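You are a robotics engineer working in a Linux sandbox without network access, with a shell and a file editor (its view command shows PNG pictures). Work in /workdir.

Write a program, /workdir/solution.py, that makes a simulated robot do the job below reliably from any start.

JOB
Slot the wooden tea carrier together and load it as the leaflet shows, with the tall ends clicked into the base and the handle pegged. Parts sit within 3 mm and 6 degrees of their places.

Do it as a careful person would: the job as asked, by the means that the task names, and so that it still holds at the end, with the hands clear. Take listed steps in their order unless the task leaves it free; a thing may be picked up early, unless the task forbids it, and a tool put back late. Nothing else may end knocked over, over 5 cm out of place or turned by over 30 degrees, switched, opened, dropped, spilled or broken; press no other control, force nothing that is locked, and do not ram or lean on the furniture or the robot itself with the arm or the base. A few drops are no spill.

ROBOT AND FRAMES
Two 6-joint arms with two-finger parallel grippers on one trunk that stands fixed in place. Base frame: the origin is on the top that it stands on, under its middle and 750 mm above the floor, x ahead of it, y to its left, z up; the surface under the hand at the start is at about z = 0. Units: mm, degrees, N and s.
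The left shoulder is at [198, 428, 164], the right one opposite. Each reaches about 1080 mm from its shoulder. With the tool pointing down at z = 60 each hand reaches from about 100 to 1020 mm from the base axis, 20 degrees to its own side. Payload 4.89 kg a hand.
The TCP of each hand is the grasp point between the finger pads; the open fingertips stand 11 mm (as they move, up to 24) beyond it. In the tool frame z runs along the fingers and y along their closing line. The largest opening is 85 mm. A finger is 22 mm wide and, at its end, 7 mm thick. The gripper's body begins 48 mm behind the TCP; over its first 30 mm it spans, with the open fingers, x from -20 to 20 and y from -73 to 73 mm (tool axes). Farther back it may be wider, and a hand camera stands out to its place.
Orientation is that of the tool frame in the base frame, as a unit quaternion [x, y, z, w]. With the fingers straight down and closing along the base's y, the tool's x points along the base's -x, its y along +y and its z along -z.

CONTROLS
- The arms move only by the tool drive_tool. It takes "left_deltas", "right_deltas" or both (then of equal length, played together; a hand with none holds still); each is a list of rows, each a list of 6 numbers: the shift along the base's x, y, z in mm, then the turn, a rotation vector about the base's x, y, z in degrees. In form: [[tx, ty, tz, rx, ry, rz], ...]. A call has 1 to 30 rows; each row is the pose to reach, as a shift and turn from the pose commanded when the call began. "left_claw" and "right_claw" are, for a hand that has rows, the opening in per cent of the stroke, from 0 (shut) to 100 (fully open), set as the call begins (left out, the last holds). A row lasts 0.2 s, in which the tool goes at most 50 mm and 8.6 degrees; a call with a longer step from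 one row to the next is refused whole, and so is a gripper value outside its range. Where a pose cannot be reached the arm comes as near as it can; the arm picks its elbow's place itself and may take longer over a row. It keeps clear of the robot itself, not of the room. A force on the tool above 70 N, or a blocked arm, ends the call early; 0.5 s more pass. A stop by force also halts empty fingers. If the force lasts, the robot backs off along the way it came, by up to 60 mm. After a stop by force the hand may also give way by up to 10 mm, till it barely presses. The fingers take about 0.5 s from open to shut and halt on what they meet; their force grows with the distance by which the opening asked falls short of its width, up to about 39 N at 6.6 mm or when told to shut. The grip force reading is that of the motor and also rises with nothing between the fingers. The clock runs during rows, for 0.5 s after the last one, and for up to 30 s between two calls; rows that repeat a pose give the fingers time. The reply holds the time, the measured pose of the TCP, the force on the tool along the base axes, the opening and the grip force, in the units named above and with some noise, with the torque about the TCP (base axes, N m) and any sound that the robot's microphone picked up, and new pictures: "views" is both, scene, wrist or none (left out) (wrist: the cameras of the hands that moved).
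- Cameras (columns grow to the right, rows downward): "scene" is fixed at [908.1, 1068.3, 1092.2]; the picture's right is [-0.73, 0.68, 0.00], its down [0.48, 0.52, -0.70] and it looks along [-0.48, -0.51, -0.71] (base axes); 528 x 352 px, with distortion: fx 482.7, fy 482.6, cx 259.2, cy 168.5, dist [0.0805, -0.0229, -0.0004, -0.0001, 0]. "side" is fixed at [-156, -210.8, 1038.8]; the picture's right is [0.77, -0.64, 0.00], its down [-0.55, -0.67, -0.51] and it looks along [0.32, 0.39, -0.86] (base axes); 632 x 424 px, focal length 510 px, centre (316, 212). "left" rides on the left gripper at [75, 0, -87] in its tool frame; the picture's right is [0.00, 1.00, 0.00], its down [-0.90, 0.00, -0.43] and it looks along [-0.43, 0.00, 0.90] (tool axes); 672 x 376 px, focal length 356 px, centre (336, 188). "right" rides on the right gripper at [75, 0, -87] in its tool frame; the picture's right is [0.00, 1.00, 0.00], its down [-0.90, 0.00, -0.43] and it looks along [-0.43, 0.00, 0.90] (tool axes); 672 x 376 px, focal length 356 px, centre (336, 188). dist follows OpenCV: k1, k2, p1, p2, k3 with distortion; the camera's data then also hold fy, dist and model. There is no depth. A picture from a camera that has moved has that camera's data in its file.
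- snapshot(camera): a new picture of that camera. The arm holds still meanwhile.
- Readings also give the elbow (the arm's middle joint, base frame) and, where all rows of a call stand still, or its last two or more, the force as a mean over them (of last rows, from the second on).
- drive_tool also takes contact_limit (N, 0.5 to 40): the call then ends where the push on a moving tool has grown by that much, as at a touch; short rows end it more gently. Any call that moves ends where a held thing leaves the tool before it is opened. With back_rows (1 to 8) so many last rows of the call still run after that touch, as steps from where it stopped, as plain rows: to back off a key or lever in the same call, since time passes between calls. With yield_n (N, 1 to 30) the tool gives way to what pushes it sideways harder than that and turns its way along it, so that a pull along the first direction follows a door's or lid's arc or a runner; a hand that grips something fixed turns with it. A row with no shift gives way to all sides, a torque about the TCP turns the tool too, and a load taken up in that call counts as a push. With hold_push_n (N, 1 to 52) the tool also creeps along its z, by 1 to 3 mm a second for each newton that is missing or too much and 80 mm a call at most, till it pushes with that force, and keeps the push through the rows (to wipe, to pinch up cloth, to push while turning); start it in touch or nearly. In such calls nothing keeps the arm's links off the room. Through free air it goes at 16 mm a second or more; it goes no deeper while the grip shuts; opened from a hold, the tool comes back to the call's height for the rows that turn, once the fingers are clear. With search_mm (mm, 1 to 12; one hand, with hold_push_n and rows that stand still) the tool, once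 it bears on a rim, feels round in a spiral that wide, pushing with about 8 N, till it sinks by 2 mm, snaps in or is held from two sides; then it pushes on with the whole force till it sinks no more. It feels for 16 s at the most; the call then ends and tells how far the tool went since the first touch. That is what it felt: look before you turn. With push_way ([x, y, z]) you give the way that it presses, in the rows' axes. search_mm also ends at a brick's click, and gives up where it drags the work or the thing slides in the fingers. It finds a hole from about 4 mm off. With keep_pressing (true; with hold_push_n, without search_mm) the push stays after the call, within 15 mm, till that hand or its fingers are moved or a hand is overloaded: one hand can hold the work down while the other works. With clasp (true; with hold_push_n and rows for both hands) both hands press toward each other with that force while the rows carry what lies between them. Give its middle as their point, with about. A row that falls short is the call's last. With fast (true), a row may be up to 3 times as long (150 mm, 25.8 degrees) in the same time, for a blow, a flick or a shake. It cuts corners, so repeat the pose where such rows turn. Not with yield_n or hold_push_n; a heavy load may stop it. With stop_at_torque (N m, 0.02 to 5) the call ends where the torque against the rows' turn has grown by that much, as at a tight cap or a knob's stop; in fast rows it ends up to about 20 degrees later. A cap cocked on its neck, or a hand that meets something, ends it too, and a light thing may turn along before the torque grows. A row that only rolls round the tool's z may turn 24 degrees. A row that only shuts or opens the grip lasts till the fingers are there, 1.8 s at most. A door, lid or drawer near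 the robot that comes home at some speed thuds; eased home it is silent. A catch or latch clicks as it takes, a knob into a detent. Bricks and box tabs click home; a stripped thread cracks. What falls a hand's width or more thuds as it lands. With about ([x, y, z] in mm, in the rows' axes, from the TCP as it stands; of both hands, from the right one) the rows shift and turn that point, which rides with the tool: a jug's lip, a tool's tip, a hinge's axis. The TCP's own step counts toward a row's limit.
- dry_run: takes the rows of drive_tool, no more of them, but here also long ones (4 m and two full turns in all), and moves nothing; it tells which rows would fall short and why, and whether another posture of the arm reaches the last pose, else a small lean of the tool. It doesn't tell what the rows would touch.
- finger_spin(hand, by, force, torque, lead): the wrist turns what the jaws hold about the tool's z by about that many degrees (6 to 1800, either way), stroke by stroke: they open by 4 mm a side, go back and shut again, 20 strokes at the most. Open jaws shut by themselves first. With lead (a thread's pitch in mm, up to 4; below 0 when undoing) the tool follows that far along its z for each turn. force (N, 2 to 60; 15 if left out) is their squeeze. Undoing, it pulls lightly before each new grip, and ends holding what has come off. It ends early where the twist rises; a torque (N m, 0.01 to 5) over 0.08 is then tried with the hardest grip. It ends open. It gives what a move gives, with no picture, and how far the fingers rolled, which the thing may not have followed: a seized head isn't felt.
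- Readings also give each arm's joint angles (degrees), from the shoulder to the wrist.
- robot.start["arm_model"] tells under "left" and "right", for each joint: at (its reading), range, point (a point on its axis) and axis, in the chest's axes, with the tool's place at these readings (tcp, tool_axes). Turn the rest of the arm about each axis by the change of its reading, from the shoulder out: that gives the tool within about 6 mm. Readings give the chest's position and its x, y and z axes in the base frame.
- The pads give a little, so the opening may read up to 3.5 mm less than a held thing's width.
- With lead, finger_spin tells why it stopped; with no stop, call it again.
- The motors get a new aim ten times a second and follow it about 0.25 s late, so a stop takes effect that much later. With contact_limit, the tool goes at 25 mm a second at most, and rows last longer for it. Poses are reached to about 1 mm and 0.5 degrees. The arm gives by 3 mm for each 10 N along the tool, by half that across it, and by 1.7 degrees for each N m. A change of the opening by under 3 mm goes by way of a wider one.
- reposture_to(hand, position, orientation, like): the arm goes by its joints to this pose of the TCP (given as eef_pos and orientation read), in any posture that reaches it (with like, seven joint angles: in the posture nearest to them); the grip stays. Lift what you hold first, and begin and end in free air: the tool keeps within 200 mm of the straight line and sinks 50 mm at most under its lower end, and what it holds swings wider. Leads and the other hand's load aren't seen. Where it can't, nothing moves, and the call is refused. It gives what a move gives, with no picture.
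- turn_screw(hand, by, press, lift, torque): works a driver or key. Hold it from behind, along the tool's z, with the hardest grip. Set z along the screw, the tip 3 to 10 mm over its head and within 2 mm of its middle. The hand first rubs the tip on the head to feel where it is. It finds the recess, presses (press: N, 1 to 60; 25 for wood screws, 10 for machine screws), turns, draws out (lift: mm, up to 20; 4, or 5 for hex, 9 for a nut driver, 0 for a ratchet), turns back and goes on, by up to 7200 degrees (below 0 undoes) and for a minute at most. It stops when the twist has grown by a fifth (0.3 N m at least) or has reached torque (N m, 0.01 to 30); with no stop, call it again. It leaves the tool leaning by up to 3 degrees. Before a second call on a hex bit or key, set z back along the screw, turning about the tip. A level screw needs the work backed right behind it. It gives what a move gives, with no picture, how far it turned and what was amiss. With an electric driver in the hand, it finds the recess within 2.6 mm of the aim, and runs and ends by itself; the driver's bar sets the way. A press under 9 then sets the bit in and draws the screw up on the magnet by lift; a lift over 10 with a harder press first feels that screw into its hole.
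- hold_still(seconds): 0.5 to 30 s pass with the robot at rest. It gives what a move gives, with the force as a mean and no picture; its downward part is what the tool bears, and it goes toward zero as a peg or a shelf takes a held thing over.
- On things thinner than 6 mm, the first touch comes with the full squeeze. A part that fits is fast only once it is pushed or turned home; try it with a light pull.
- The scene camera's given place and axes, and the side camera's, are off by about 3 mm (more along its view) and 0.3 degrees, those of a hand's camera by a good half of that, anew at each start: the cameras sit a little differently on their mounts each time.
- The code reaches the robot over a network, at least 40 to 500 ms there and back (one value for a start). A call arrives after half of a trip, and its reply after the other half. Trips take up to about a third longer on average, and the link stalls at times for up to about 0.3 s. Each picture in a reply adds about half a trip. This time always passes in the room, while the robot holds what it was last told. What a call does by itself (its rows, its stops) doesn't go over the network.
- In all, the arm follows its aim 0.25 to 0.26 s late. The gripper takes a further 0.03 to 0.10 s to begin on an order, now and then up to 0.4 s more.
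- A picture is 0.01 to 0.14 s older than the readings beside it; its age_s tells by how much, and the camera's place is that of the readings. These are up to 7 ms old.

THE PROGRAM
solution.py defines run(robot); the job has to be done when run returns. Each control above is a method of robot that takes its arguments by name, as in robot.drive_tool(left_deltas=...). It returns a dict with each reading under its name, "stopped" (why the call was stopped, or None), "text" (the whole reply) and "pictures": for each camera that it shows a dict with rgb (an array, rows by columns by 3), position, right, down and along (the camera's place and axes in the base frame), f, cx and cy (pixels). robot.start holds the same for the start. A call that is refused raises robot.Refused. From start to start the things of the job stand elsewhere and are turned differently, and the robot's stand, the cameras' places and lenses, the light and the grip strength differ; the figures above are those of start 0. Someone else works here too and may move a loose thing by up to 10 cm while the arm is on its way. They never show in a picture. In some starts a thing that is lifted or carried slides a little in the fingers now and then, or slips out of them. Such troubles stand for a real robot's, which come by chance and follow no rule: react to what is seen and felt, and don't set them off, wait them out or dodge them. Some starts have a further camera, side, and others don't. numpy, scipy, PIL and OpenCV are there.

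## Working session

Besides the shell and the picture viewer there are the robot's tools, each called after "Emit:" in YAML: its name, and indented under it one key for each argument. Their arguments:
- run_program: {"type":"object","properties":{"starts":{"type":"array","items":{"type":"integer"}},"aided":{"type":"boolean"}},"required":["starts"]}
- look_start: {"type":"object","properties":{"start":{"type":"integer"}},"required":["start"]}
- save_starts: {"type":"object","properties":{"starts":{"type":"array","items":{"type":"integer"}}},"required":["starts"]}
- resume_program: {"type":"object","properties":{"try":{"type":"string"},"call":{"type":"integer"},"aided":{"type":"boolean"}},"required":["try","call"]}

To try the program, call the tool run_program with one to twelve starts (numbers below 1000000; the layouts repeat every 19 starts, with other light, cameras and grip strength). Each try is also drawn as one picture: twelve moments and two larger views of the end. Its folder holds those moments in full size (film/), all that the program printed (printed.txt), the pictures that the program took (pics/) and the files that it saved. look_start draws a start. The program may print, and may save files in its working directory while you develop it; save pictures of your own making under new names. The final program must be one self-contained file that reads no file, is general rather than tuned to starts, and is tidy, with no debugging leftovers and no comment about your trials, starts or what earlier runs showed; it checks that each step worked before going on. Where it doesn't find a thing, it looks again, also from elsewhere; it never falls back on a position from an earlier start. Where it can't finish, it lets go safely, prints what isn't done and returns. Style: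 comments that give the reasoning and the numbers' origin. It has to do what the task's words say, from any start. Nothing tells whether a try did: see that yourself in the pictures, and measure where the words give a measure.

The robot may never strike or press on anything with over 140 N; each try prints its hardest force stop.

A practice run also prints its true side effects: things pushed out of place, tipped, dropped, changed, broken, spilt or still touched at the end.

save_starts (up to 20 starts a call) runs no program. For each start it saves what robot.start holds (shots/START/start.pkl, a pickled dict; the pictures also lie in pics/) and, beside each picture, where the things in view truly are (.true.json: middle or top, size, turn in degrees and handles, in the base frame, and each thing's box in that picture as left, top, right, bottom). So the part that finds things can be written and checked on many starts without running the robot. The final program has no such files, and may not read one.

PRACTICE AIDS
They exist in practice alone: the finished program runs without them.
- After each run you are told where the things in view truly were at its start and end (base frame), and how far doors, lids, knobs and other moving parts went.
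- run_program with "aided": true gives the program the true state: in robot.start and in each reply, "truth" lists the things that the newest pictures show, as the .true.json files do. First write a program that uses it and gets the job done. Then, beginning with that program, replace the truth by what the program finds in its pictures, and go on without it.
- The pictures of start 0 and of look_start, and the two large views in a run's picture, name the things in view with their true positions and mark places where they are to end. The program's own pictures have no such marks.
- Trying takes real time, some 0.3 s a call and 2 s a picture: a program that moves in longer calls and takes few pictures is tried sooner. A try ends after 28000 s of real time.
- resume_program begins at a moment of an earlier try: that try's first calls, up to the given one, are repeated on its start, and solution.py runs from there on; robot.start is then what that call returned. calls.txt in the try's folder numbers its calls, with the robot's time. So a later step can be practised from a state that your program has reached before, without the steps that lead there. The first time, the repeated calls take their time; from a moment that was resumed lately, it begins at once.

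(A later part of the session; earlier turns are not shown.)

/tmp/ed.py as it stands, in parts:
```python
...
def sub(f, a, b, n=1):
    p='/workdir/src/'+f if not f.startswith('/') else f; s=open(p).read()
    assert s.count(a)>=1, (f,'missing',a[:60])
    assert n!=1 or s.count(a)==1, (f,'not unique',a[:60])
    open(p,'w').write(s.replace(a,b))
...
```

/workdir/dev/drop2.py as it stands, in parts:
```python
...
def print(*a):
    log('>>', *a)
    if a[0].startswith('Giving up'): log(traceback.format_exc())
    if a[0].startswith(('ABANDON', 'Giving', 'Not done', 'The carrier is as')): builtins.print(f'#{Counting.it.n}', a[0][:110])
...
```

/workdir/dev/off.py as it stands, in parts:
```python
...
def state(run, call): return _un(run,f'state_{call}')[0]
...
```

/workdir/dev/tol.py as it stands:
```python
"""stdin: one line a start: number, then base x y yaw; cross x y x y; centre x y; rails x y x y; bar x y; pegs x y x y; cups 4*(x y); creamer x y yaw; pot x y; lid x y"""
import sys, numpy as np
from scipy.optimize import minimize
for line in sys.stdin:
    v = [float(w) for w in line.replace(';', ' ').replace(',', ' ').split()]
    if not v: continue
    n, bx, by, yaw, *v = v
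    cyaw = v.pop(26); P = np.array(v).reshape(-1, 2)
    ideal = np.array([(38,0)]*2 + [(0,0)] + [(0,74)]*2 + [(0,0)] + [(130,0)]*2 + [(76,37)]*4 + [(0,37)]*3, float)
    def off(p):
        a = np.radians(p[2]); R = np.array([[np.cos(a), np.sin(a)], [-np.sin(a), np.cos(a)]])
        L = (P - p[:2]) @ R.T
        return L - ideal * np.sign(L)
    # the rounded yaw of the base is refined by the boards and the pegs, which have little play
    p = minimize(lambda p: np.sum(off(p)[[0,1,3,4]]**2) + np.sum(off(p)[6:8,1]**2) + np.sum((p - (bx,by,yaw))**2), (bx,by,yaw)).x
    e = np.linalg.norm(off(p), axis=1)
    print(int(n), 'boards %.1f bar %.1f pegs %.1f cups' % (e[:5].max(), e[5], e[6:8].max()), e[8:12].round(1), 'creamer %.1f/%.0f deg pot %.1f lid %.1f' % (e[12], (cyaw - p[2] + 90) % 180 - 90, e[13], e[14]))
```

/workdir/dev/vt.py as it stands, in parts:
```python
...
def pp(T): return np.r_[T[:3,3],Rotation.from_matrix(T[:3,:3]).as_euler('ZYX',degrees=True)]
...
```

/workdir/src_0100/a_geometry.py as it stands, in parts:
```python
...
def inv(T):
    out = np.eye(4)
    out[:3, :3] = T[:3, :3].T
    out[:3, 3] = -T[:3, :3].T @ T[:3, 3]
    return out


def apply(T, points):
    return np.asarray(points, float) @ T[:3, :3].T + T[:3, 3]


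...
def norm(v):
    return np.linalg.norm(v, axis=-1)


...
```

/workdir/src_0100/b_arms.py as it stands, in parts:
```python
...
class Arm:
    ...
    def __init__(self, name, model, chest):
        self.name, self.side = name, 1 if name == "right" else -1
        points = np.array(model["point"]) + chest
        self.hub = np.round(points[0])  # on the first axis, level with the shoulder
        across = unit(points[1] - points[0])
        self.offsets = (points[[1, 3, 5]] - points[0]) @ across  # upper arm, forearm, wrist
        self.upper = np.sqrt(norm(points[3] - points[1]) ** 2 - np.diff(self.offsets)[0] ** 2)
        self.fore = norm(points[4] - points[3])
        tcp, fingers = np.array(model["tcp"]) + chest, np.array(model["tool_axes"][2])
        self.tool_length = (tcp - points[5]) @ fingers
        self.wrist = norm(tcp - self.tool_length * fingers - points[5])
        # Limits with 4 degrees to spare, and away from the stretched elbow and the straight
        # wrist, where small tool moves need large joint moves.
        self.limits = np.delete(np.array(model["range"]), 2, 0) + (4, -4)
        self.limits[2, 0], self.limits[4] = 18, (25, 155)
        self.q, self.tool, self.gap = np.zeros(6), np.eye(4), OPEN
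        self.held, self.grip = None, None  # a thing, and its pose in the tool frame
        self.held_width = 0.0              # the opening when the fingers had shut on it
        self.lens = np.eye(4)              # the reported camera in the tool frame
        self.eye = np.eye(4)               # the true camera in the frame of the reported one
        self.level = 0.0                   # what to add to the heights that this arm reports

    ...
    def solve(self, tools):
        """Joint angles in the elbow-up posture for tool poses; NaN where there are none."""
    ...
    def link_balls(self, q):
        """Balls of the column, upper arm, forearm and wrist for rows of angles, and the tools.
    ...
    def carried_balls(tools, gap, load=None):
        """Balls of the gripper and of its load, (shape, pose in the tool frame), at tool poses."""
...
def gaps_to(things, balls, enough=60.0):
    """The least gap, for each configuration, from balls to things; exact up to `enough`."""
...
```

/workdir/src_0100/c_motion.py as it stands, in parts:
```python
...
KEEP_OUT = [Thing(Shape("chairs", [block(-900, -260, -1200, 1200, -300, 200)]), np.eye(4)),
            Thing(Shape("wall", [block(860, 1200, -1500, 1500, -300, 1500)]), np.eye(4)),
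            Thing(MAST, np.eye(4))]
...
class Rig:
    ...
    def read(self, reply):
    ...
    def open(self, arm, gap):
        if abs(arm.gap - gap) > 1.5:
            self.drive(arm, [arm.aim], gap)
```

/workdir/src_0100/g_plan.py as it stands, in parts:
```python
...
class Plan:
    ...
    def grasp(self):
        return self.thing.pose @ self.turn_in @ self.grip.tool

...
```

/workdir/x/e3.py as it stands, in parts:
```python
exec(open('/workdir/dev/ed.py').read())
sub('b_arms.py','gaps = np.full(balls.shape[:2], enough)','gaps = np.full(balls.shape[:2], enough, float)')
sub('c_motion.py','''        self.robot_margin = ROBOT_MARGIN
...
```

```bash
cd /workdir; cat dev/off.py; head -c 600 runs/036_start92/calls.txt; grep -n "would meet" runs/036_start92/calls.txt | cut -c1-400 | head; ls runs/036_start92/pics | tail -3
```

```text
"offline access to logged states and dumps: job=state(run,call); obj=undump(run,name)"
import warnings; warnings.simplefilter('ignore')
import os; os.environ['OMP_NUM_THREADS']='1'
exec(open('/workdir/dev/vt.py').read())
import io, re
def _un(run, name):
    n=int(run.split('start')[1]); rb=FakeRobot(n%19)
    g={k:v for k,v in globals().items() if isinstance(v,(type,Shape,Thing))}; g['ROBOT']=rb
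    class U(pickle.Unpickler):
        def persistent_load(s,k): return g[k]
    return U(open(f'/workdir/runs/{run}/{name}.pkl','rb')).load()
def state(run, call): return _un(run,f'state_{call}')[0]
_pics={}
def revive(run, v):
    if run not in _pics: _pics[run]={f[:-5]+'.png':np.array((lambda p:p.get('camera',p))(json.load(open(f)))['position']) for f in glob.glob(f'/workdir/runs/{run}/pics/*.json') if '.true' not in f}
    c=[f for f,p in _pics[run].items() if norm(p-v.position)<0.3]
    f=min(c,key=lambda f:abs(int(f.split('/')[-1].split('_')[0])-v.call))
    v.rgb=cv2.imread(f)[:,:,::-1].copy(); v.light=LINEAR[v.rgb]; v.field=edge_field(v.rgb); v.file=f
def undump(run, name):
    o=_un(run,name)
    for v in o[2]: revive(run,v)
    return o
def truth_at(run, call): return load(f'/workdir/runs/{run}/truth_{call}.pkl')
def views_of(run, first=0, last=10**6, rig=None):
    "the hand pictures of a run as Views (arm gaps open), by call number"
    n=int(run.split('start')[1]); rb=FakeRobot(n%19); rig=rig or Rig(rb); views={}
    for a in rig.arms: a.tool=moved(a.tool,(420-a.tool[2,3])*Z); a.q=a.solve(a.tool)[0]
    for f in sorted(glob.glob(f'/workdir/runs/{run}/pics/*.png')):
        k=int(f.split('/')[-1].split('_')[0])
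        if k==0 or k>last: continue
        arm=[a for a in rig.arms if a.name in f.split('/')[-1]][0]
        p=dict(rb.start['pictures'][arm.name]); p.update(pic_of(f))
        arm.tool=camera_pose(p)@inv(arm.lens); arm.q=arm.solve(arm.tool)[0]
        if k>=first: views[k]=View(arm,rig.other(arm),p)
    return rig,views
1 1.8 s drive_tool
2 3.7 s drive_tool
3 7.8 s drive_tool
4 8.0 s snapshot
5 10.8 s drive_tool
6 11.0 s snapshot
7 14.9 s drive_tool
8 15.0 s snapshot
9 18.1 s drive_tool
10 18.3 s snapshot
11 22.4 s drive_tool
12 22.5 s snapshot
13 25.6 s drive_tool
14 25.8 s snapshot
15 29.2 s drive_tool
16 29.4 s snapshot
17 38.0 s drive_tool
18 41.3 s drive_tool
19 44.4 s drive_tool
20 44.6 s snapshot
21 47.2 s drive_tool
22 47.4 s snapshot
23 52.9 s drive_tool
24 53.1 s snapshot
25 57.2 s drive_tool
26 57.3 s snapshot
27 60.8 s drive_tool
28 65.9 s drive_tool
29 66.0 s snapshot
30 69.7 s drive_tool
31 69.8931_right.png
932_left.json
932_left.png
```

```bash
cd /workdir; cat dev/g4.py | head -60; cat dev/k1.py; cat dev/fake.py
```

```text
__name__='x'; exec(open('/workdir/dev/g3.py').read())
from scipy.optimize import least_squares
D=[]
for mode,gap,poses,row,why in rows:
    if mode!='col' or why=='ok': continue
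    T=between(poses[row-1],poses[row],0.0); q=arm.solve(T)[0]
    (elbow, wrist1, wrist2, wrist3, link, ahead, across), tools = arm.frames(q)
    hb=hand_balls(round(gap))
    D.append((T,q,gap,apply(T,hb[:,:3]),hb[:,3],across[0],elbow[0],parts(q,gap)[:,0]))
def seg(P,a,b):
    t=np.clip((P-a)@(b-a)/((b-a)@(b-a)),0,1); return norm(P-a-t[:,None]*(b-a))
def cyl(P,a,b,r):
    L=norm(b-a); u=(b-a)/L; t=(P-a)@u; rad=norm(P-a-t[:,None]*u)-r; ax=np.maximum(-t,t-L)
    return np.hypot(np.maximum(rad,0),np.maximum(ax,0))+np.minimum(np.maximum(rad,ax),0)
print(arm.offsets)
im=np.full((900,900,3),255,np.uint8)
for v in range(0,300,20):
    cv2.line(im,(v*3,0),(v*3,900),(220,220,220)); cv2.line(im,(0,900-v*3),(900,900-v*3),(220,220,220)); cv2.putText(im,str(v),(v*3,895),0,.4,0); cv2.putText(im,str(v),(0,900-v*3),0,.4,0)
for T,q,gap,P,r,ac,el,g in D:
    if g.argmin()==0:
        (column, upper, fore, wrist), tools = arm.link_balls(q)
        d=(norm(P[:,None]-column[0,None,:,:3])-column[0,None,:,3]).min(1)-r; i=d.argmin()
        cv2.circle(im,(int(3*(norm(P[i,:2]-arm.hub[:2])-r[i])),int(900-3*P[i,2])),4,(0,0,255) if gap<50 else (255,0,0),-1)
        cv2.circle(im,(int(3*(norm(T[:2,3]-arm.hub[:2]))+300),int(900-3*T[2,3])),4,(0,150,255) if gap<50 else (255,150,0),-1)
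cv2.imwrite('/workdir/v/a.png',im)
"whole job on the kinematic stand-in, with seeing and feeling left out"
import warnings; warnings.simplefilter('ignore')
exec(open('/workdir/dev/vt.py').read()); exec(open('/workdir/dev/fake.py').read())
def look(s,arm):
    s.robot.pics+=1
    return Sight(arm,s.rig.other(arm),arm.tool,arm.q,s.robot.start['pictures'][arm.name])
Eyes.look=look; Eyes.confirm=lambda *a,**k: True
def fit(*a,**k): pass
def support(*a,**k): return 1
Hands.measure=lambda *a,**k: None
def lower(s,plan): s.rig.clicks+=plan.thing.shape is TALL_END; s.rig.line(plan.arm,plan.putting()[0].poses[-1]); return True
Hands.lower=lower; Hands.slide=lambda s,p: lower(s,p); Hands.peg=lambda s,p: lower(s,p); Hands.peg_top=lambda *a: 0
Job.inspect=lambda s: setattr(s,"inspected",True); Job.error_of=lambda *a: 0
_grasp=Hands.grasp
def grasp(s,plan,r):
    s.rig.robot.width=plan.grip.width
    lean=np.degrees(np.arccos(-plan.grasp[2,2]))
    out.append(f'{plan.thing.name[:3]}:{plan.arm.name[0]}'+(f'{lean:.0f}' if lean>1 else '')+('>?' if plan.place is None else '>T' if plan.place.host is GROUND else '')+(f'>{pp(inv(plan.thing.pose)@plan.place.pose)[[0,1,3]].round()}' if plan.place and plan.thing.group[0].shape is BASE else ''))
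    return _grasp(s,plan,r)
Hands.grasp=grasp
_watch=Hands.watch
def watch(s,plan,**a):
    v=_watch(s,plan,**a)
    if v and a: out.append('(T%s)'%(inv(plan.thing.pose)@v[0].camera)[:3,3].round())
    if not v: out.append('(noview%s)'%('T' if a else ''))
    return v
Hands.watch=watch
def survey(s):
    s.rig.things=layout(n)
    for a in s.rig.arms: s.rig.line(a,moved(a.tool,(420-a.tool[2,3])*Z))
Eyes.survey=survey
_print=print
def print(*a,**k):
    if not a[0].startswith('The'): out.append('<<'+a[0]+'>>')
PATIENCE=1
if __name__=='__main__':
  for n in map(int,sys.argv[1:]):
    rb=KinRobot(n); out=[]; t0=time.time(); run(rb)
    _print(n,f'{time.time()-t0:.0f}s calls {rb.calls} rows {rb.rows} pics {rb.pics}',' '.join(out),flush=True)
class KinRobot:
    "kinematic stand-in: rows are reached exactly; pictures are blank"
    class Refused(Exception): pass
    def __init__(s,n):
        s.start=load(f'/workdir/shots/{n}/start.pkl'); s.rig=Rig(s); s.state=dict(s.start); s.n=s.calls=0; s.rows=0; s.pics=0
    def drive_tool(s,**k):
        s.calls+=1
        for a in s.rig.arms:
            rows=k.get(a.name+'_deltas')
            if rows:
                R=np.array([[0]*6]+rows); d=np.array([delta(twist(p),twist(q)) for p,q in zip(R,R[1:])])
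                assert len(rows)<=30 and norm(d[:,:3]).max()<=50 and norm(d[:,3:]).max()<=8.6,(len(rows),norm(d[:,:3]).max(),norm(d[:,3:]).max())
                s.rows+=len(rows)
                T=twist(np.array(rows[-1])); T[:3,:3]=T[:3,:3]@a.aim[:3,:3]; T[:3,3]+=a.aim[:3,3]; a.aim=T
                q=a.solve(T)[0]; assert not np.isnan(q[0]),T
                s.state[a.name+'_eef_pos']=T[:3,3].tolist(); s.state[a.name+'_orientation']=Rotation.from_matrix(T[:3,:3]).as_quat(); s.state[a.name+'_joint angles']=np.insert(q,2,0)
                if a.name+'_claw' in k: s.state[a.name+'_finger_gap']=k[a.name+'_claw']*.85 or s.width
        return dict(s.state,stopped=None,text='')
    def snapshot(s,camera):
        s.pics+=1
        a=[a for a in s.rig.arms if a.name==camera][0]; C=a.aim@a.lens
        return dict(pictures={camera:dict(s.start['pictures'][camera],right=C[:3,0],down=C[:3,1],along=C[:3,2],position=C[:3,3])})
```

```bash
cd /workdir; cat dev/g3.py | head -30; cat > dev/g5.py <<'EOF'
__name__='x'; exec(open('/workdir/dev/off.py').read())
cases=[('033_start68',772,(-67.9,222.7,44.7),32.9),('033_start73',676,(146.2,641.4,41.1),32.6),('033_start74',515,(248.7,-391.2,79.9),22.2),('033_start76',793,(74.9,565.9,44.3),33.3),('034_start85',925,(232.3,-191.1,62.2),61.4),('034_start87',874,(-69,222.1,42.6),33.4)]
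for run,call,p,gap in cases:
    ns=sorted(int(f.split('state_')[1][:-4]) for f in glob.glob(f'/workdir/runs/{run}/state_*.pkl'))
    job=state(run,min(n for n in ns if n>=call)); plan=job.plan; arm=plan.arm
    T=plan.grasp.copy(); T[:3,3]=p; q=arm.solve(T)[0]
    (column,upper,fore,wrist),tools=arm.link_balls(q); hand=arm.carried_balls(tools,gap)[0]
    print(run,plan.thing.name,'tool',pp(T),'q',q.round(), 'grasp z',plan.grasp[:3,3].round())
    for nm,a,b in (('hand-col',hand,column),('hand-upper',hand,upper),('hand-fore',hand,fore),('wrist-col',wrist,column),('wrist-upper',wrist,upper),('fore-col',fore,column)):
        d=norm(a[0,:,None,:3]-b[0,None,:,:3])-a[0,:,None,3]-b[0,None,:,3]; i,j=np.unravel_index(d.argmin(),d.shape)
        if d.min()<45: print('    ',nm,round(d.min()),a[0,i].round(),'tool',apply(inv(T),a[0,i,:3]).round(),j,b[0,j].round())
    print('     mast',gaps_to(KEEP_OUT,hand).round(),gaps_to(KEEP_OUT,wrist).round())
EOF
python3 dev/g5.py
```

```text
exec(open('/workdir/dev/off.py').read())
out=load('/workdir/runs/030_start4/probe.pkl'); rig=Rig(FakeRobot(4)); arm=rig.arms[1]
rows=[]
for mode,gap,poses,text in out:
    m=re.search(r'\(row (\d+): ([^;]*);',text)
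    row=int(m[1])-1 if m else 29; why=m[2] if m else 'ok'
    if row<7 or 'other arm' in why: continue
    rows.append((mode,gap,poses,row,why))
print(collections.Counter((r[0],round(r[1]),r[4]) for r in rows))
def parts(q,gap):
    (column, upper, fore, wrist), tools = arm.link_balls(q); hand, _ = arm.carried_balls(tools, gap)
    return np.array([gaps_between(hand, column), gaps_between(hand, upper), gaps_between(np.concatenate([fore, wrist], 1), column), gaps_to([KEEP_OUT[2]], np.concatenate([upper, fore, wrist, hand], 1))])
if __name__=='__main__':
  R=[]
  for mode,gap,poses,row,why in rows:
    q=arm.solve(poses[min(row,28)]); g=parts(q,gap)[:,0]; k=g.argmin()
    (column, upper, fore, wrist), tools = arm.link_balls(q); hand, _ = arm.carried_balls(tools, gap)
    # which hand ball is nearest
    other=[column,upper,column,None][k]
    if k<2:
        d=norm(hand[0,:,None,:3]-other[0,None,:,:3])-hand[0,:,None,3]-other[0,None,:,3]; i,j=np.unravel_index(d.argmin(),d.shape)
        R.append((k,why=='ok',g[k],*hand_balls(round(gap))[i],hand[0,i,2],j))
    elif k==3:
        mv=np.concatenate([upper, fore, wrist, hand], 1)[0]; d=MAST.distance(mv[:,:3])-mv[:,3]; i=d.argmin(); nh=len(mv)-len(hand[0])
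        R.append((k,why=='ok',g[k],*(hand_balls(round(gap))[i-nh] if i>=nh else (0,0,-999,0)),mv[i,2],np.argmin([s.distance(mv[i:i+1,:3])[0] for s in MAST.solids])))
    else: R.append((k,why=='ok',g[k],0,0,0,0,0,0))
  R=np.array(R)
  for k in range(4):
    S=R[(R[:,0]==k)&(R[:,1]==0)]; print('kind',k,len(S),'passed',((R[:,0]==k)&(R[:,1]==1)).sum())
    if k==2: print(np.percentile(S[:,2],[0,10,50,90,100]) if len(S) else ''); continue
033_start68 lid tool [ -67.9  222.7   44.7  105.    -0.  -180. ] q [ 88. -30. 159. 129.  90.  13.] grasp z [-68. 222.  36.]
     hand-upper 35 [-89. 301. 142.  20.] tool [ 81.  -0. -97.] 2 [-78. 416. 164.  62.]
     wrist-col 39 [ 52. 327. 287.  44.] tool [  69.  143. -242.] 5 [ 60. 420. 174.  64.]
     wrist-upper 24 [-72. 345. 287.  44.] tool [ 119.   28. -242.] 13 [-79. 451. 225.  55.]
     fore-col 40 [ 56. 327. 287.  42.] tool [  68.  147. -242.] 5 [ 60. 420. 174.  64.]
     mast [60.] [60.]
033_start73 lid tool [ 146.2  641.4   41.1   -0.    -0.  -180. ] q [-103.  -28.  159.  131.   90.   77.] grasp z [146. 642.  36.]
     wrist-col 38 [ 49. 516. 283.  44.] tool [ -97.  125. -242.] 5 [ 60. 420. 174.  64.]
     wrist-upper 23 [174. 523. 283.  44.] tool [  28.  119. -242.] 13 [202. 419. 226.  55.]
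     fore-col 40 [ 45. 515. 283.  42.] tool [-101.  126. -242.] 5 [ 60. 420. 174.  64.]
     mast [60.] [60.]
033_start74 cup tool [ 248.7 -391.2   79.9   90.    15.  -180. ] q [-14. -44. 158. 118. 105.  76.] grasp z [ 248. -390.   76.]
     hand-upper 44 [ 189. -365.  145.    8.] tool [  8. -60. -70.] 0 [  77. -353.  164.   62.]
     wrist-col 39 [ 122. -424.  307.   44.] tool [ -91. -126. -211.] 5 [  60. -420.  174.   64.]
     wrist-upper 28 [ 130. -299.  306.   44.] tool [  30. -118. -242.] 13 [  45. -274.  215.   55.]
     fore-col 41 [ 121. -428.  307.   42.] tool [ -94. -127. -210.] 5 [  60. -420.  174.   64.]
     mast [60.] [60.]
033_start76 lid tool [  74.9  565.9   44.3 -150.   -30.  -180. ] q [-94. -26. 159. 119. 117. -61.] grasp z [ 76. 565.  39.]
     hand-col 36 [102. 532.  72.   8.] tool [  8. -42. -27.] 1 [ 60. 420.  49.  77.]
     hand-upper 45 [131. 527. 112.   8.] tool [  8. -61. -73.] 0 [129. 425. 164.  62.]
     wrist-col 37 [ 64. 521. 278.  44.] tool [ 145.  -33. -187.] 5 [ 60. 420. 174.  64.]
     wrist-upper 25 [188. 508. 284.  44.] tool [  60. -106. -242.] 13 [200. 399. 228.  55.]
     fore-col 39 [ 60. 521. 278.  42.] tool [ 148.  -32. -185.] 5 [ 60. 420. 174.  64.]
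     mast [60.] [60.]
034_start85 creamer tool [ 232.3  -191.1    62.2    32.75  -44.93  142.2 ] q [  66.   19.  159.  191.  145. -137.] grasp z [ 272. -202.   37.]
     hand-fore 33 [ 167. -234.  128.    8.] tool [ -9.  63. -80.] 12 [ 115. -280.  175.   42.]
     wrist-col 42 [ 111. -279.  175.   44.] tool [ -26.  120. -141.] 5 [  60. -420.  174.   64.]
     wrist-upper 23 [ -10. -248.  170.   44.] tool [ -90.   83. -242.] 2 [ -66. -364.  164.   62.]
     fore-col 44 [ 115. -280.  175.   42.] tool [ -25.  121. -138.] 5 [  60. -420.  174.   64.]
     mast [60.] [60.]
034_start87 lid tool [ -69.   222.1   42.6  105.     0.  -180. ] q [ 89. -29. 159. 130.  90.  14.] grasp z [-68. 223.  36.]
     hand-upper 37 [-90. 300. 140.  20.] tool [ 81.   0. -97.] 2 [-78. 416. 164.  62.]
     wrist-col 38 [ 52. 325. 285.  44.] tool [  68.  143. -242.] 5 [ 60. 420. 174.  64.]
     wrist-upper 23 [-72. 344. 285.  44.] tool [ 119.   29. -242.] 13 [-79. 451. 226.  55.]
     fore-col 40 [ 55. 325. 285.  42.] tool [  67.  147. -242.] 5 [ 60. 420. 174.  64.]
     mast [60.] [60.]
```

```bash
cd /workdir; cat > /tmp/e1.py <<'EOF'
exec(open('/workdir/dev/ed.py').read())
sub('b_arms.py', """        # Limits with 4 degrees to spare, and away from the stretched elbow and the straight
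        # wrist, where small tool moves need large joint moves.
""", """        # Limits with 4 degrees to spare, and away from the stretched elbow and the straight
        # wrist, where small tool moves need large joint moves. Folded beyond 158 degrees, the
        # arm brings its wrist too near its shoulder for the robot's guard.
""")
sub('b_arms.py', "self.limits[2, 0], self.limits[4] = 18, (25, 155)", "self.limits[2], self.limits[4] = (18, 157), (25, 155)")
EOF
python3 /tmp/e1.py; ./build.sh; cat dev/vt.py | head -40; time dev/kall.sh 2 9 16 11 | cut -c1-300
```

```text
3059 solution.py
import sys, glob, pickle, time
src=''.join(open(f).read() for f in sorted(glob.glob('/workdir/src/*.py')))
exec(src)
np.set_printoptions(precision=2, suppress=True, linewidth=170)
def load(f): return pickle.load(open(f,'rb'))
class FakeRobot:
    def __init__(s,n=0): s.start=load(f'/workdir/shots/{n}/start.pkl')
    class Refused(Exception): pass
def view_of(f, rig):
    d=load(f); rig.read(d['read']); p=d['pic']
    arm=min(rig.arms,key=lambda a:norm(a.tool[:3,3]-p['position']))
    arm.tool=moved(camera_pose(p)@inv(arm.lens),arm.level*Z)
    return View(arm,rig.other(arm),p)
SH={'grooved base':BASE,'tall end':TALL_END,'cross board':CROSS,'centre board':CENTRE,'side rail':RAIL,'handle bar':BAR,'locking peg':PEG,'flowered tea cup':CUP,'steel creamer':CREAMER,'blue sugar pot':POT,'blue pot lid':LID}
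def draw(view, members, things=(), s=2, crop=None, gain=1.0):
    im=(255*(view.rgb[:,:,::-1]/255.)**(1/gain)).astype(np.uint8)
    im=cv2.resize(im,None,fx=s,fy=s,interpolation=cv2.INTER_CUBIC)
    P,T,E=edges_in(view,list(members),things)
    uv=(view.project(P)+.5)*s-.5
    for p in uv: cv2.circle(im,tuple(np.round(p*8).astype(int)),6,(0,255,0),-1,cv2.LINE_AA,3)
    if crop is not None and len(uv):
        a=np.maximum(uv.min(0)-crop*s,0).astype(int); b=(uv.max(0)+crop*s).astype(int); im=im[a[1]:b[1],a[0]:b[0]]
    return np.ascontiguousarray(im[::-1,::-1])
def sheet(ims,name,width=1600):
    rows=[];row=[];w=0
    for i in ims:
        if row and w+i.shape[1]>width: rows.append(row);row=[];w=0
        row.append(i);w+=i.shape[1]+3
    rows.append(row)
    rows=[np.hstack([np.pad(i,((0,max(j.shape[0] for j in r)-i.shape[0]+3),(0,3),(0,0))) for i in r]) for r in rows]
    W=max(r.shape[1] for r in rows)
    cv2.imwrite(f'/workdir/v/{name}.png',np.vstack([np.pad(r,((0,0),(0,W-r.shape[1]),(0,0))) for r in rows]))
def pp(T): return np.r_[T[:3,3],Rotation.from_matrix(T[:3,:3]).as_euler('ZYX',degrees=True)]
exec(open('/workdir/dev/truth.py').read())
def pic_of(png):
    p=json.load(open(png[:-4]+'.json')); p=p.get('camera',p); p={k:np.array(v) if isinstance(v,list) else v for k,v in p.items()}
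    p['rgb']=cv2.imread(png)[:,:,::-1].copy(); return p
def survey_of(n):
    d=sorted(glob.glob(f'/workdir/runs/007_start{n}')+glob.glob(f'/workdir/runs/010_start{n}'))[-1]
    rb=FakeRobot(n); rig=Rig(rb); views=[]
2 31s calls 281 rows 1993 pics 102 tal:r tal:l cro:l cro:l cen:r sid:r sid:r han:l15 peg:l peg:r15 cup:r15 cup:r cup:r15 cup:l15 sug:l15 cre:r lid:r
16 36s calls 295 rows 2066 pics 105 tal:l tal:l>[15. -0.  0.] tal:l15 cro:r cro:l15 cen:l sid:l sid:r han:l peg:l peg:r cup:r15 cup:r15 cup:r cup:l15 sug:l15 cre:r lid:l15
9 78s calls 293 rows 2209 pics 102 tal:r tal:l cro:l cro:l cen:r sid:r sid:r han:l <<Trouble: no free way for the left hand to [-127.  126.  190.].>> peg:r peg:l cup:r15 cup:r15 cup:r15 cup:r sug:r15 cre:r lid:r
11 37s calls 288 rows 1936 pics 105 tal:r tal:r>[-86.  34. -40.] tal:l cro:l cro:l cen:r sid:r sid:r han:l peg:l peg:l45 cup:l15 cup:l15 cup:l cup:r sug:r15 cre:l lid:r
real	1m45.734s
user	3m1.869s
sys	0m1.285s
```

```bash
cd /workdir; grep -n "robot_margin\|leeway\|ROBOT_MARGIN" src/*.py | cut -c1-170; cat dev/k5.py; cat dev/drop.py; cat dev/drop2.py
```

```text
src/c_motion.py:9:ROBOT_MARGIN = 26.0    # the robot's own guard stops the arm at about 20 mm by this model
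src/c_motion.py:66:        self.robot_margin, self.leeway = ROBOT_MARGIN, 0.0  # eased only where nothing else will do
src/c_motion.py:119:                gaps_between(hand, trunk) - self.robot_margin,
src/c_motion.py:120:                gaps_between(np.concatenate([fore, wrist], 1), column) - self.robot_margin,
src/c_motion.py:122:                gaps_between(np.concatenate([links, hand], 1), partner) - self.robot_margin,
src/c_motion.py:136:        return -4.0 if arm.held else -self.leeway
src/c_motion.py:231:            return (gaps_between(body, partner).min() > self.robot_margin + 2
src/g_plan.py:108:    return sorted(((gap, *option) for gap, option in zip(gaps, options) if gap > ROBOT_MARGIN + 4),
src/g_plan.py:297:                free[free] = gaps_to(others, Arm.carried_balls(grasps[free], grip.come)[0], 1) > -rig.leeway
src/h_job.py:459:        tiers = [(ROBOT_MARGIN, 0, FAIR), (18, 0, FAIR), (18, 0, np.inf)] + [(21, 3, np.inf)] * bool(fallen)
src/h_job.py:461:            for rig.robot_margin, rig.leeway, bound in tiers:
src/h_job.py:468:            rig.robot_margin, rig.leeway = ROBOT_MARGIN, 0
"recovery from plausible rest poses on the kinematic stand-in: k5.py layout count kind..."
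__name__='x'; exec(open('/workdir/dev/k1.py').read())
import traceback
_shut=Hands.shut_on
def shut(s,plan):
    s.rig.robot.width=plan.grip.width
    if s.rig.other(plan.arm).held: out.append('HANDOVER')
    return _shut(s,plan)
Hands.shut_on=shut
def find_again(s,group,near,hints):
    out.append('REFIND'); t=group[0]; t.pose=settle(t.shape,t.pose,[o for o in s.rig.things if o is not t],np.random.default_rng(0),lift=2); t.fallen=tilt_of(t.pose)>8 or t.pose[2,3]>4
Eyes.find_again=find_again
def dense(shape):
    if shape in BOARDS:
        P=np.array([(x,y,z) for x in np.linspace(shape.low[0],shape.high[0],25) for y in (-4,4) for z in np.linspace(0,shape.high[2],9)]); return P[shape.distance(P)<1e-6]
    if shape is BAR: return np.array([(x,y,z) for x in np.linspace(-146,146,40) for y in (-9,9) for z in (0,14)])
    return np.vstack([beads(a,b,6) for so in shape.solids for a,b in zip(so.corners[:16],so.corners[16:])])
def settle(shape,at,others,rng,lift=0):
    P=dense(shape)-shape.middle; F=moved(at@pose(*shape.middle),lift*Z); others=[o for o in others+KEEP_OUT if norm(o.middle-F[:3,3])<o.shape.radius+400]+[GROUND]
    def gaps(Fs):
        Q=P@Fs[:,:3,:3].transpose(0,2,1)+Fs[:,None,:3,3]; return gaps_to(others,np.insert(Q,3,0,2),1)
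    while gaps(F[None])[0]<0: F=moved(F,3*Z)
    while gaps(moved(F,-2*Z)[None])[0]>0: F=moved(F,-2*Z)
    for i in range(260):
        size=3*.99**i
        st=rng.normal(0,1,(48,6))*np.r_[.7,.7,1,np.full(3,90/shape.radius)]*size*rng.uniform(0.1,1,(48,1))
        Fs=twist(st); Fs[:,:3,:3]=Fs[:,:3,:3]@F[:3,:3]; Fs[:,:3,3]+=F[:3,3]
        e=st[:,2]+.1*norm(st[:,:2]); ok=e<0
        if ok.any():
            ok[ok]=gaps(Fs[ok])>=0
            if ok.any(): F=Fs[np.where(ok,e,9).argmin()]
    return canonical(shape,twist(untwist(F))@pose(*-shape.middle))
KINDS={'tal':TALL_END,'cro':CROSS,'cen':CENTRE,'sid':RAIL,'han':BAR,'peg':PEG,'cup':CUP,'sug':POT,'cre':CREAMER,'lid':LID}
def clone(job):
    ids={id(v):v for v in globals().values() if isinstance(v,(Shape,Thing))}
    return copy.deepcopy(job,dict(ids))
def drop(j,shape,rng):
    t=j.loose(shape)[0]; t.leave(); rig=j.rig; others=[o for o in rig.things if o is not t]
    a,b=t.middle,j.carrier[0].middle
    while True:
        p=a+(b-a)*rng.uniform(0,1)+rng.normal(0,70,3)
        if min(norm(p[:2]-x.hub[:2]) for x in rig.arms)<190 or norm(p[:2])<130 or not 0<p[0]<600: continue
        at=pose(*p[:2],330,rng.uniform(0,360),rng.normal(0,25),rng.normal(0,50))@pose(*-shape.middle)
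        t.pose=settle(shape,at,others,rng)
        if shape.round and abs(t.pose[2,2])<.3 and rng.random()<.5:  # rolls on
            d=unit(np.cross(t.pose[:3,2],Z))*rng.choice([-2,2])
            for _ in range(60):
                if gaps_to(others+KEEP_OUT,np.insert(apply(moved(t.pose,d),shape.corners),3,0,1)[None])[0]<0 or min(norm(t.middle[:2]-x.hub[:2]) for x in rig.arms)<120: break
                t.pose=moved(t.pose,d)
        break
    t.fallen=tilt_of(t.pose)>8 or t.pose[2,3]>4
    if not t.fallen: t.pose=pose(*t.pose[:2,3],0,yaw_of(t.pose))
    return t
def attempt(j,t,label):
    out.clear(); t0=time.time(); p0=t.middle.round(); tilt=tilt_of(t.pose); on=[o.name[:4] for o in j.rig.touching(t) if o is not t]; keep=clone(j); k=j.rig.things.index(t)
    loose=Job.loose; Job.loose=lambda s,sh: [t] if sh is t.shape else loose(s,sh)
    shift=Job.shift_carrier
    for i in range(12):
        try: j.step()
        except Trouble as e: out.append(f'<<{str(e)[:40]}>>'); j.learn_from(e)
        except Exception: traceback.print_exc(); break
        if t in j.carrier or sum('<<' in o for o in out)>1: break
    Job.loose=loose; Job.shift_carrier=shift; ok=t in j.carrier
    _print(label,p0,f'tilt {tilt:.0f}',','.join(on),'OK' if ok else 'FAIL',f'{time.time()-t0:.0f}s',' '.join(o for o in out if not o.startswith(('(T','(nov'))),flush=True)
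    return ok,keep,k
def save(name,obj):
    ids={id(v):k for k,v in globals().items() if isinstance(v,(type,Shape,Thing)) and k not in('shape','t')}
    class Pk(pickle.Pickler):
        def persistent_id(s,o): return ids.get(id(o))
    with open(name,'wb') as f: Pk(f).dump(obj)
def unsave(name):
    class U(pickle.Unpickler):
        def persistent_load(s,k): return globals()[k]
    return U(open(name,'rb')).load()
out=[]
if sys.argv[1].endswith('.pkl'):
    for f in sys.argv[1:]:
        j,k=unsave(f); attempt(j,j.rig.things[k],os.path.basename(f)[:-4] if 'os' in globals() else f.split('/')[-1][:-4])
elif sys.argv[1]!='lib':
    n=int(sys.argv[1]); rb=KinRobot(n); job=Job(rb); job.eyes.survey(); rng=np.random.default_rng(n)
    for kind in sys.argv[3:] or list(KINDS):
        shape=KINDS[kind]
        while job.to_do()[0] is not shape or job.holder or len(job.carrier)==2 and not job.roomy(0): job.step()
        for c in range(int(sys.argv[2])):
            j=clone(job); t=drop(j,shape,rng); ok,keep,k=attempt(j,t,f'{n}_{kind}{c}')
            if not ok: save(f'/workdir/kf/{n}_{kind}{c}.pkl',(keep,k))

# ---- practice only: short jobs in which every part is dropped once ----
DROPPED, COUNT, DROPS = set(), {}, []
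@wrapped(Rig, 'drive')
def _(f, s, arm, poses, opening=None, **o):
    t = arm.held
    if t and t not in DROPPED and t.shape in DROPS and opening is None:
        left = COUNT.setdefault(t, int(DICE.integers(3, 50)))
        COUNT[t] -= len(poses)
        if COUNT[t] <= 0 or o:
            DROPPED.add(t)
            if left > 0 and not o: f(s, arm, poses[:left])
            log('DROP', t.name, t.middle); builtins.print(f'#{Counting.it.n} drop {t.name} z{t.middle[2]:.0f}')
            s.robot.drive_tool(**{arm.name + '_deltas': [[0] * 6] * 3, arm.name + '_claw': min(100, (arm.gap + 25) / .85)})
            f(s, arm, [arm.aim] * 4, 0)
            log('STILL HELD'); return f(s, arm, [arm.aim])
    return f(s, arm, poses, opening, **o)
GONE = []
@wrapped(Job, 'loose')
def _(f, s, shape): return [t for t in f(s, shape) if t not in GONE]
@wrapped(Job, 'work')
def _(f, s):
    global DICE, PATIENCE
    PATIENCE = 5
    DICE = np.random.default_rng(int(s.rig.robot.start['pictures']['left']['rgb'].sum()))
    s.eyes.survey(); Eyes.survey = lambda s: None; s.inspected = True
    menus = MENUS if 'MENUS' in globals() else [([TALL_END] * 2 + [CROSS] * 2, BOARDS), ([CROSS] * 2 + [CENTRE] + [RAIL] * 2, (CENTRE, RAIL)), ([CUP, POT, CREAMER, LID], CROCKERY), ([TALL_END] * 2 + [BAR, PEG, PEG], (BAR, PEG))]
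    ORDER[:], DROPS[:] = menus[DICE.integers(len(menus))]
    if BAR not in ORDER: Job.roomy = lambda s, spare: True
    while s.to_do():
        try: f(s)
        except Exception as e:
            log(traceback.format_exc()); print(f'ABANDON {e}'); shape = s.to_do()[0]; ORDER.remove(shape)
            GONE.extend(t for t in DROPPED if t not in s.carrier); s.lost.clear()
            if s.holder: s.finish()
            if s.holder or shape in (BAR, POT): return

# ---- practice only: the whole job, in which some parts are dropped once ----
DROPPED, COUNT, DROPS, GONE = set(), {}, [], []
def print(*a):
    log('>>', *a)
    if a[0].startswith('Giving up'): log(traceback.format_exc())
    if a[0].startswith(('ABANDON', 'Giving', 'Not done', 'The carrier is as')): builtins.print(f'#{Counting.it.n}', a[0][:110])
@wrapped(Rig, 'drive')
def _(f, s, arm, poses, opening=None, **o):
    t = arm.held
    if t and t not in DROPPED and t.shape in DROPS and opening is None and t.group[0].shape is not BASE:
        left = COUNT.setdefault(t, int(DICE.integers(3, 45)))
        COUNT[t] -= len(poses)
        if o: DROPPED.add(t)
        elif COUNT[t] <= 0:
            DROPPED.add(t); DROPS.remove(t.shape)
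            if left > 0: f(s, arm, poses[:left])
            log('DROP', t.name, t.middle)
            s.robot.drive_tool(**{arm.name + '_deltas': [[0] * 6] * 3, arm.name + '_claw': min(100, (arm.gap + 25) / .85)})
            f(s, arm, [arm.aim] * 4, 0)
            log('STILL HELD'); return f(s, arm, [arm.aim])
    return f(s, arm, poses, opening, **o)
@wrapped(Job, 'loose')
def _(f, s, shape): return [t for t in f(s, shape) if t not in GONE]
@wrapped(Job, 'work')
def _(f, s):
    global DICE, PATIENCE
    PATIENCE = 6
    DICE = np.random.default_rng(int(s.rig.robot.start['pictures']['left']['rgb'].sum()))
    s.eyes.survey(); Eyes.survey = lambda s: None
    DROPS[:] = [ORDER[k] for k in DICE.permutation(len(ORDER))[:NDROPS]]
    for _ in range(4):
        try: return f(s)
        except Exception as e:
            log(traceback.format_exc()); print(f'ABANDON {e}')
            if not s.to_do(): return
            shape = s.to_do()[0]; ORDER.remove(shape)
            GONE.extend(t for t in DROPPED if t not in s.carrier); s.lost.clear()
            if s.holder: s.finish()
            if s.holder or shape in (POT,): return
            if shape in (TALL_END, BAR): ORDER[:] = [o for o in ORDER if o not in (BAR, PEG)]; Job.roomy = lambda s, spare: True
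NDROPS = 7
```

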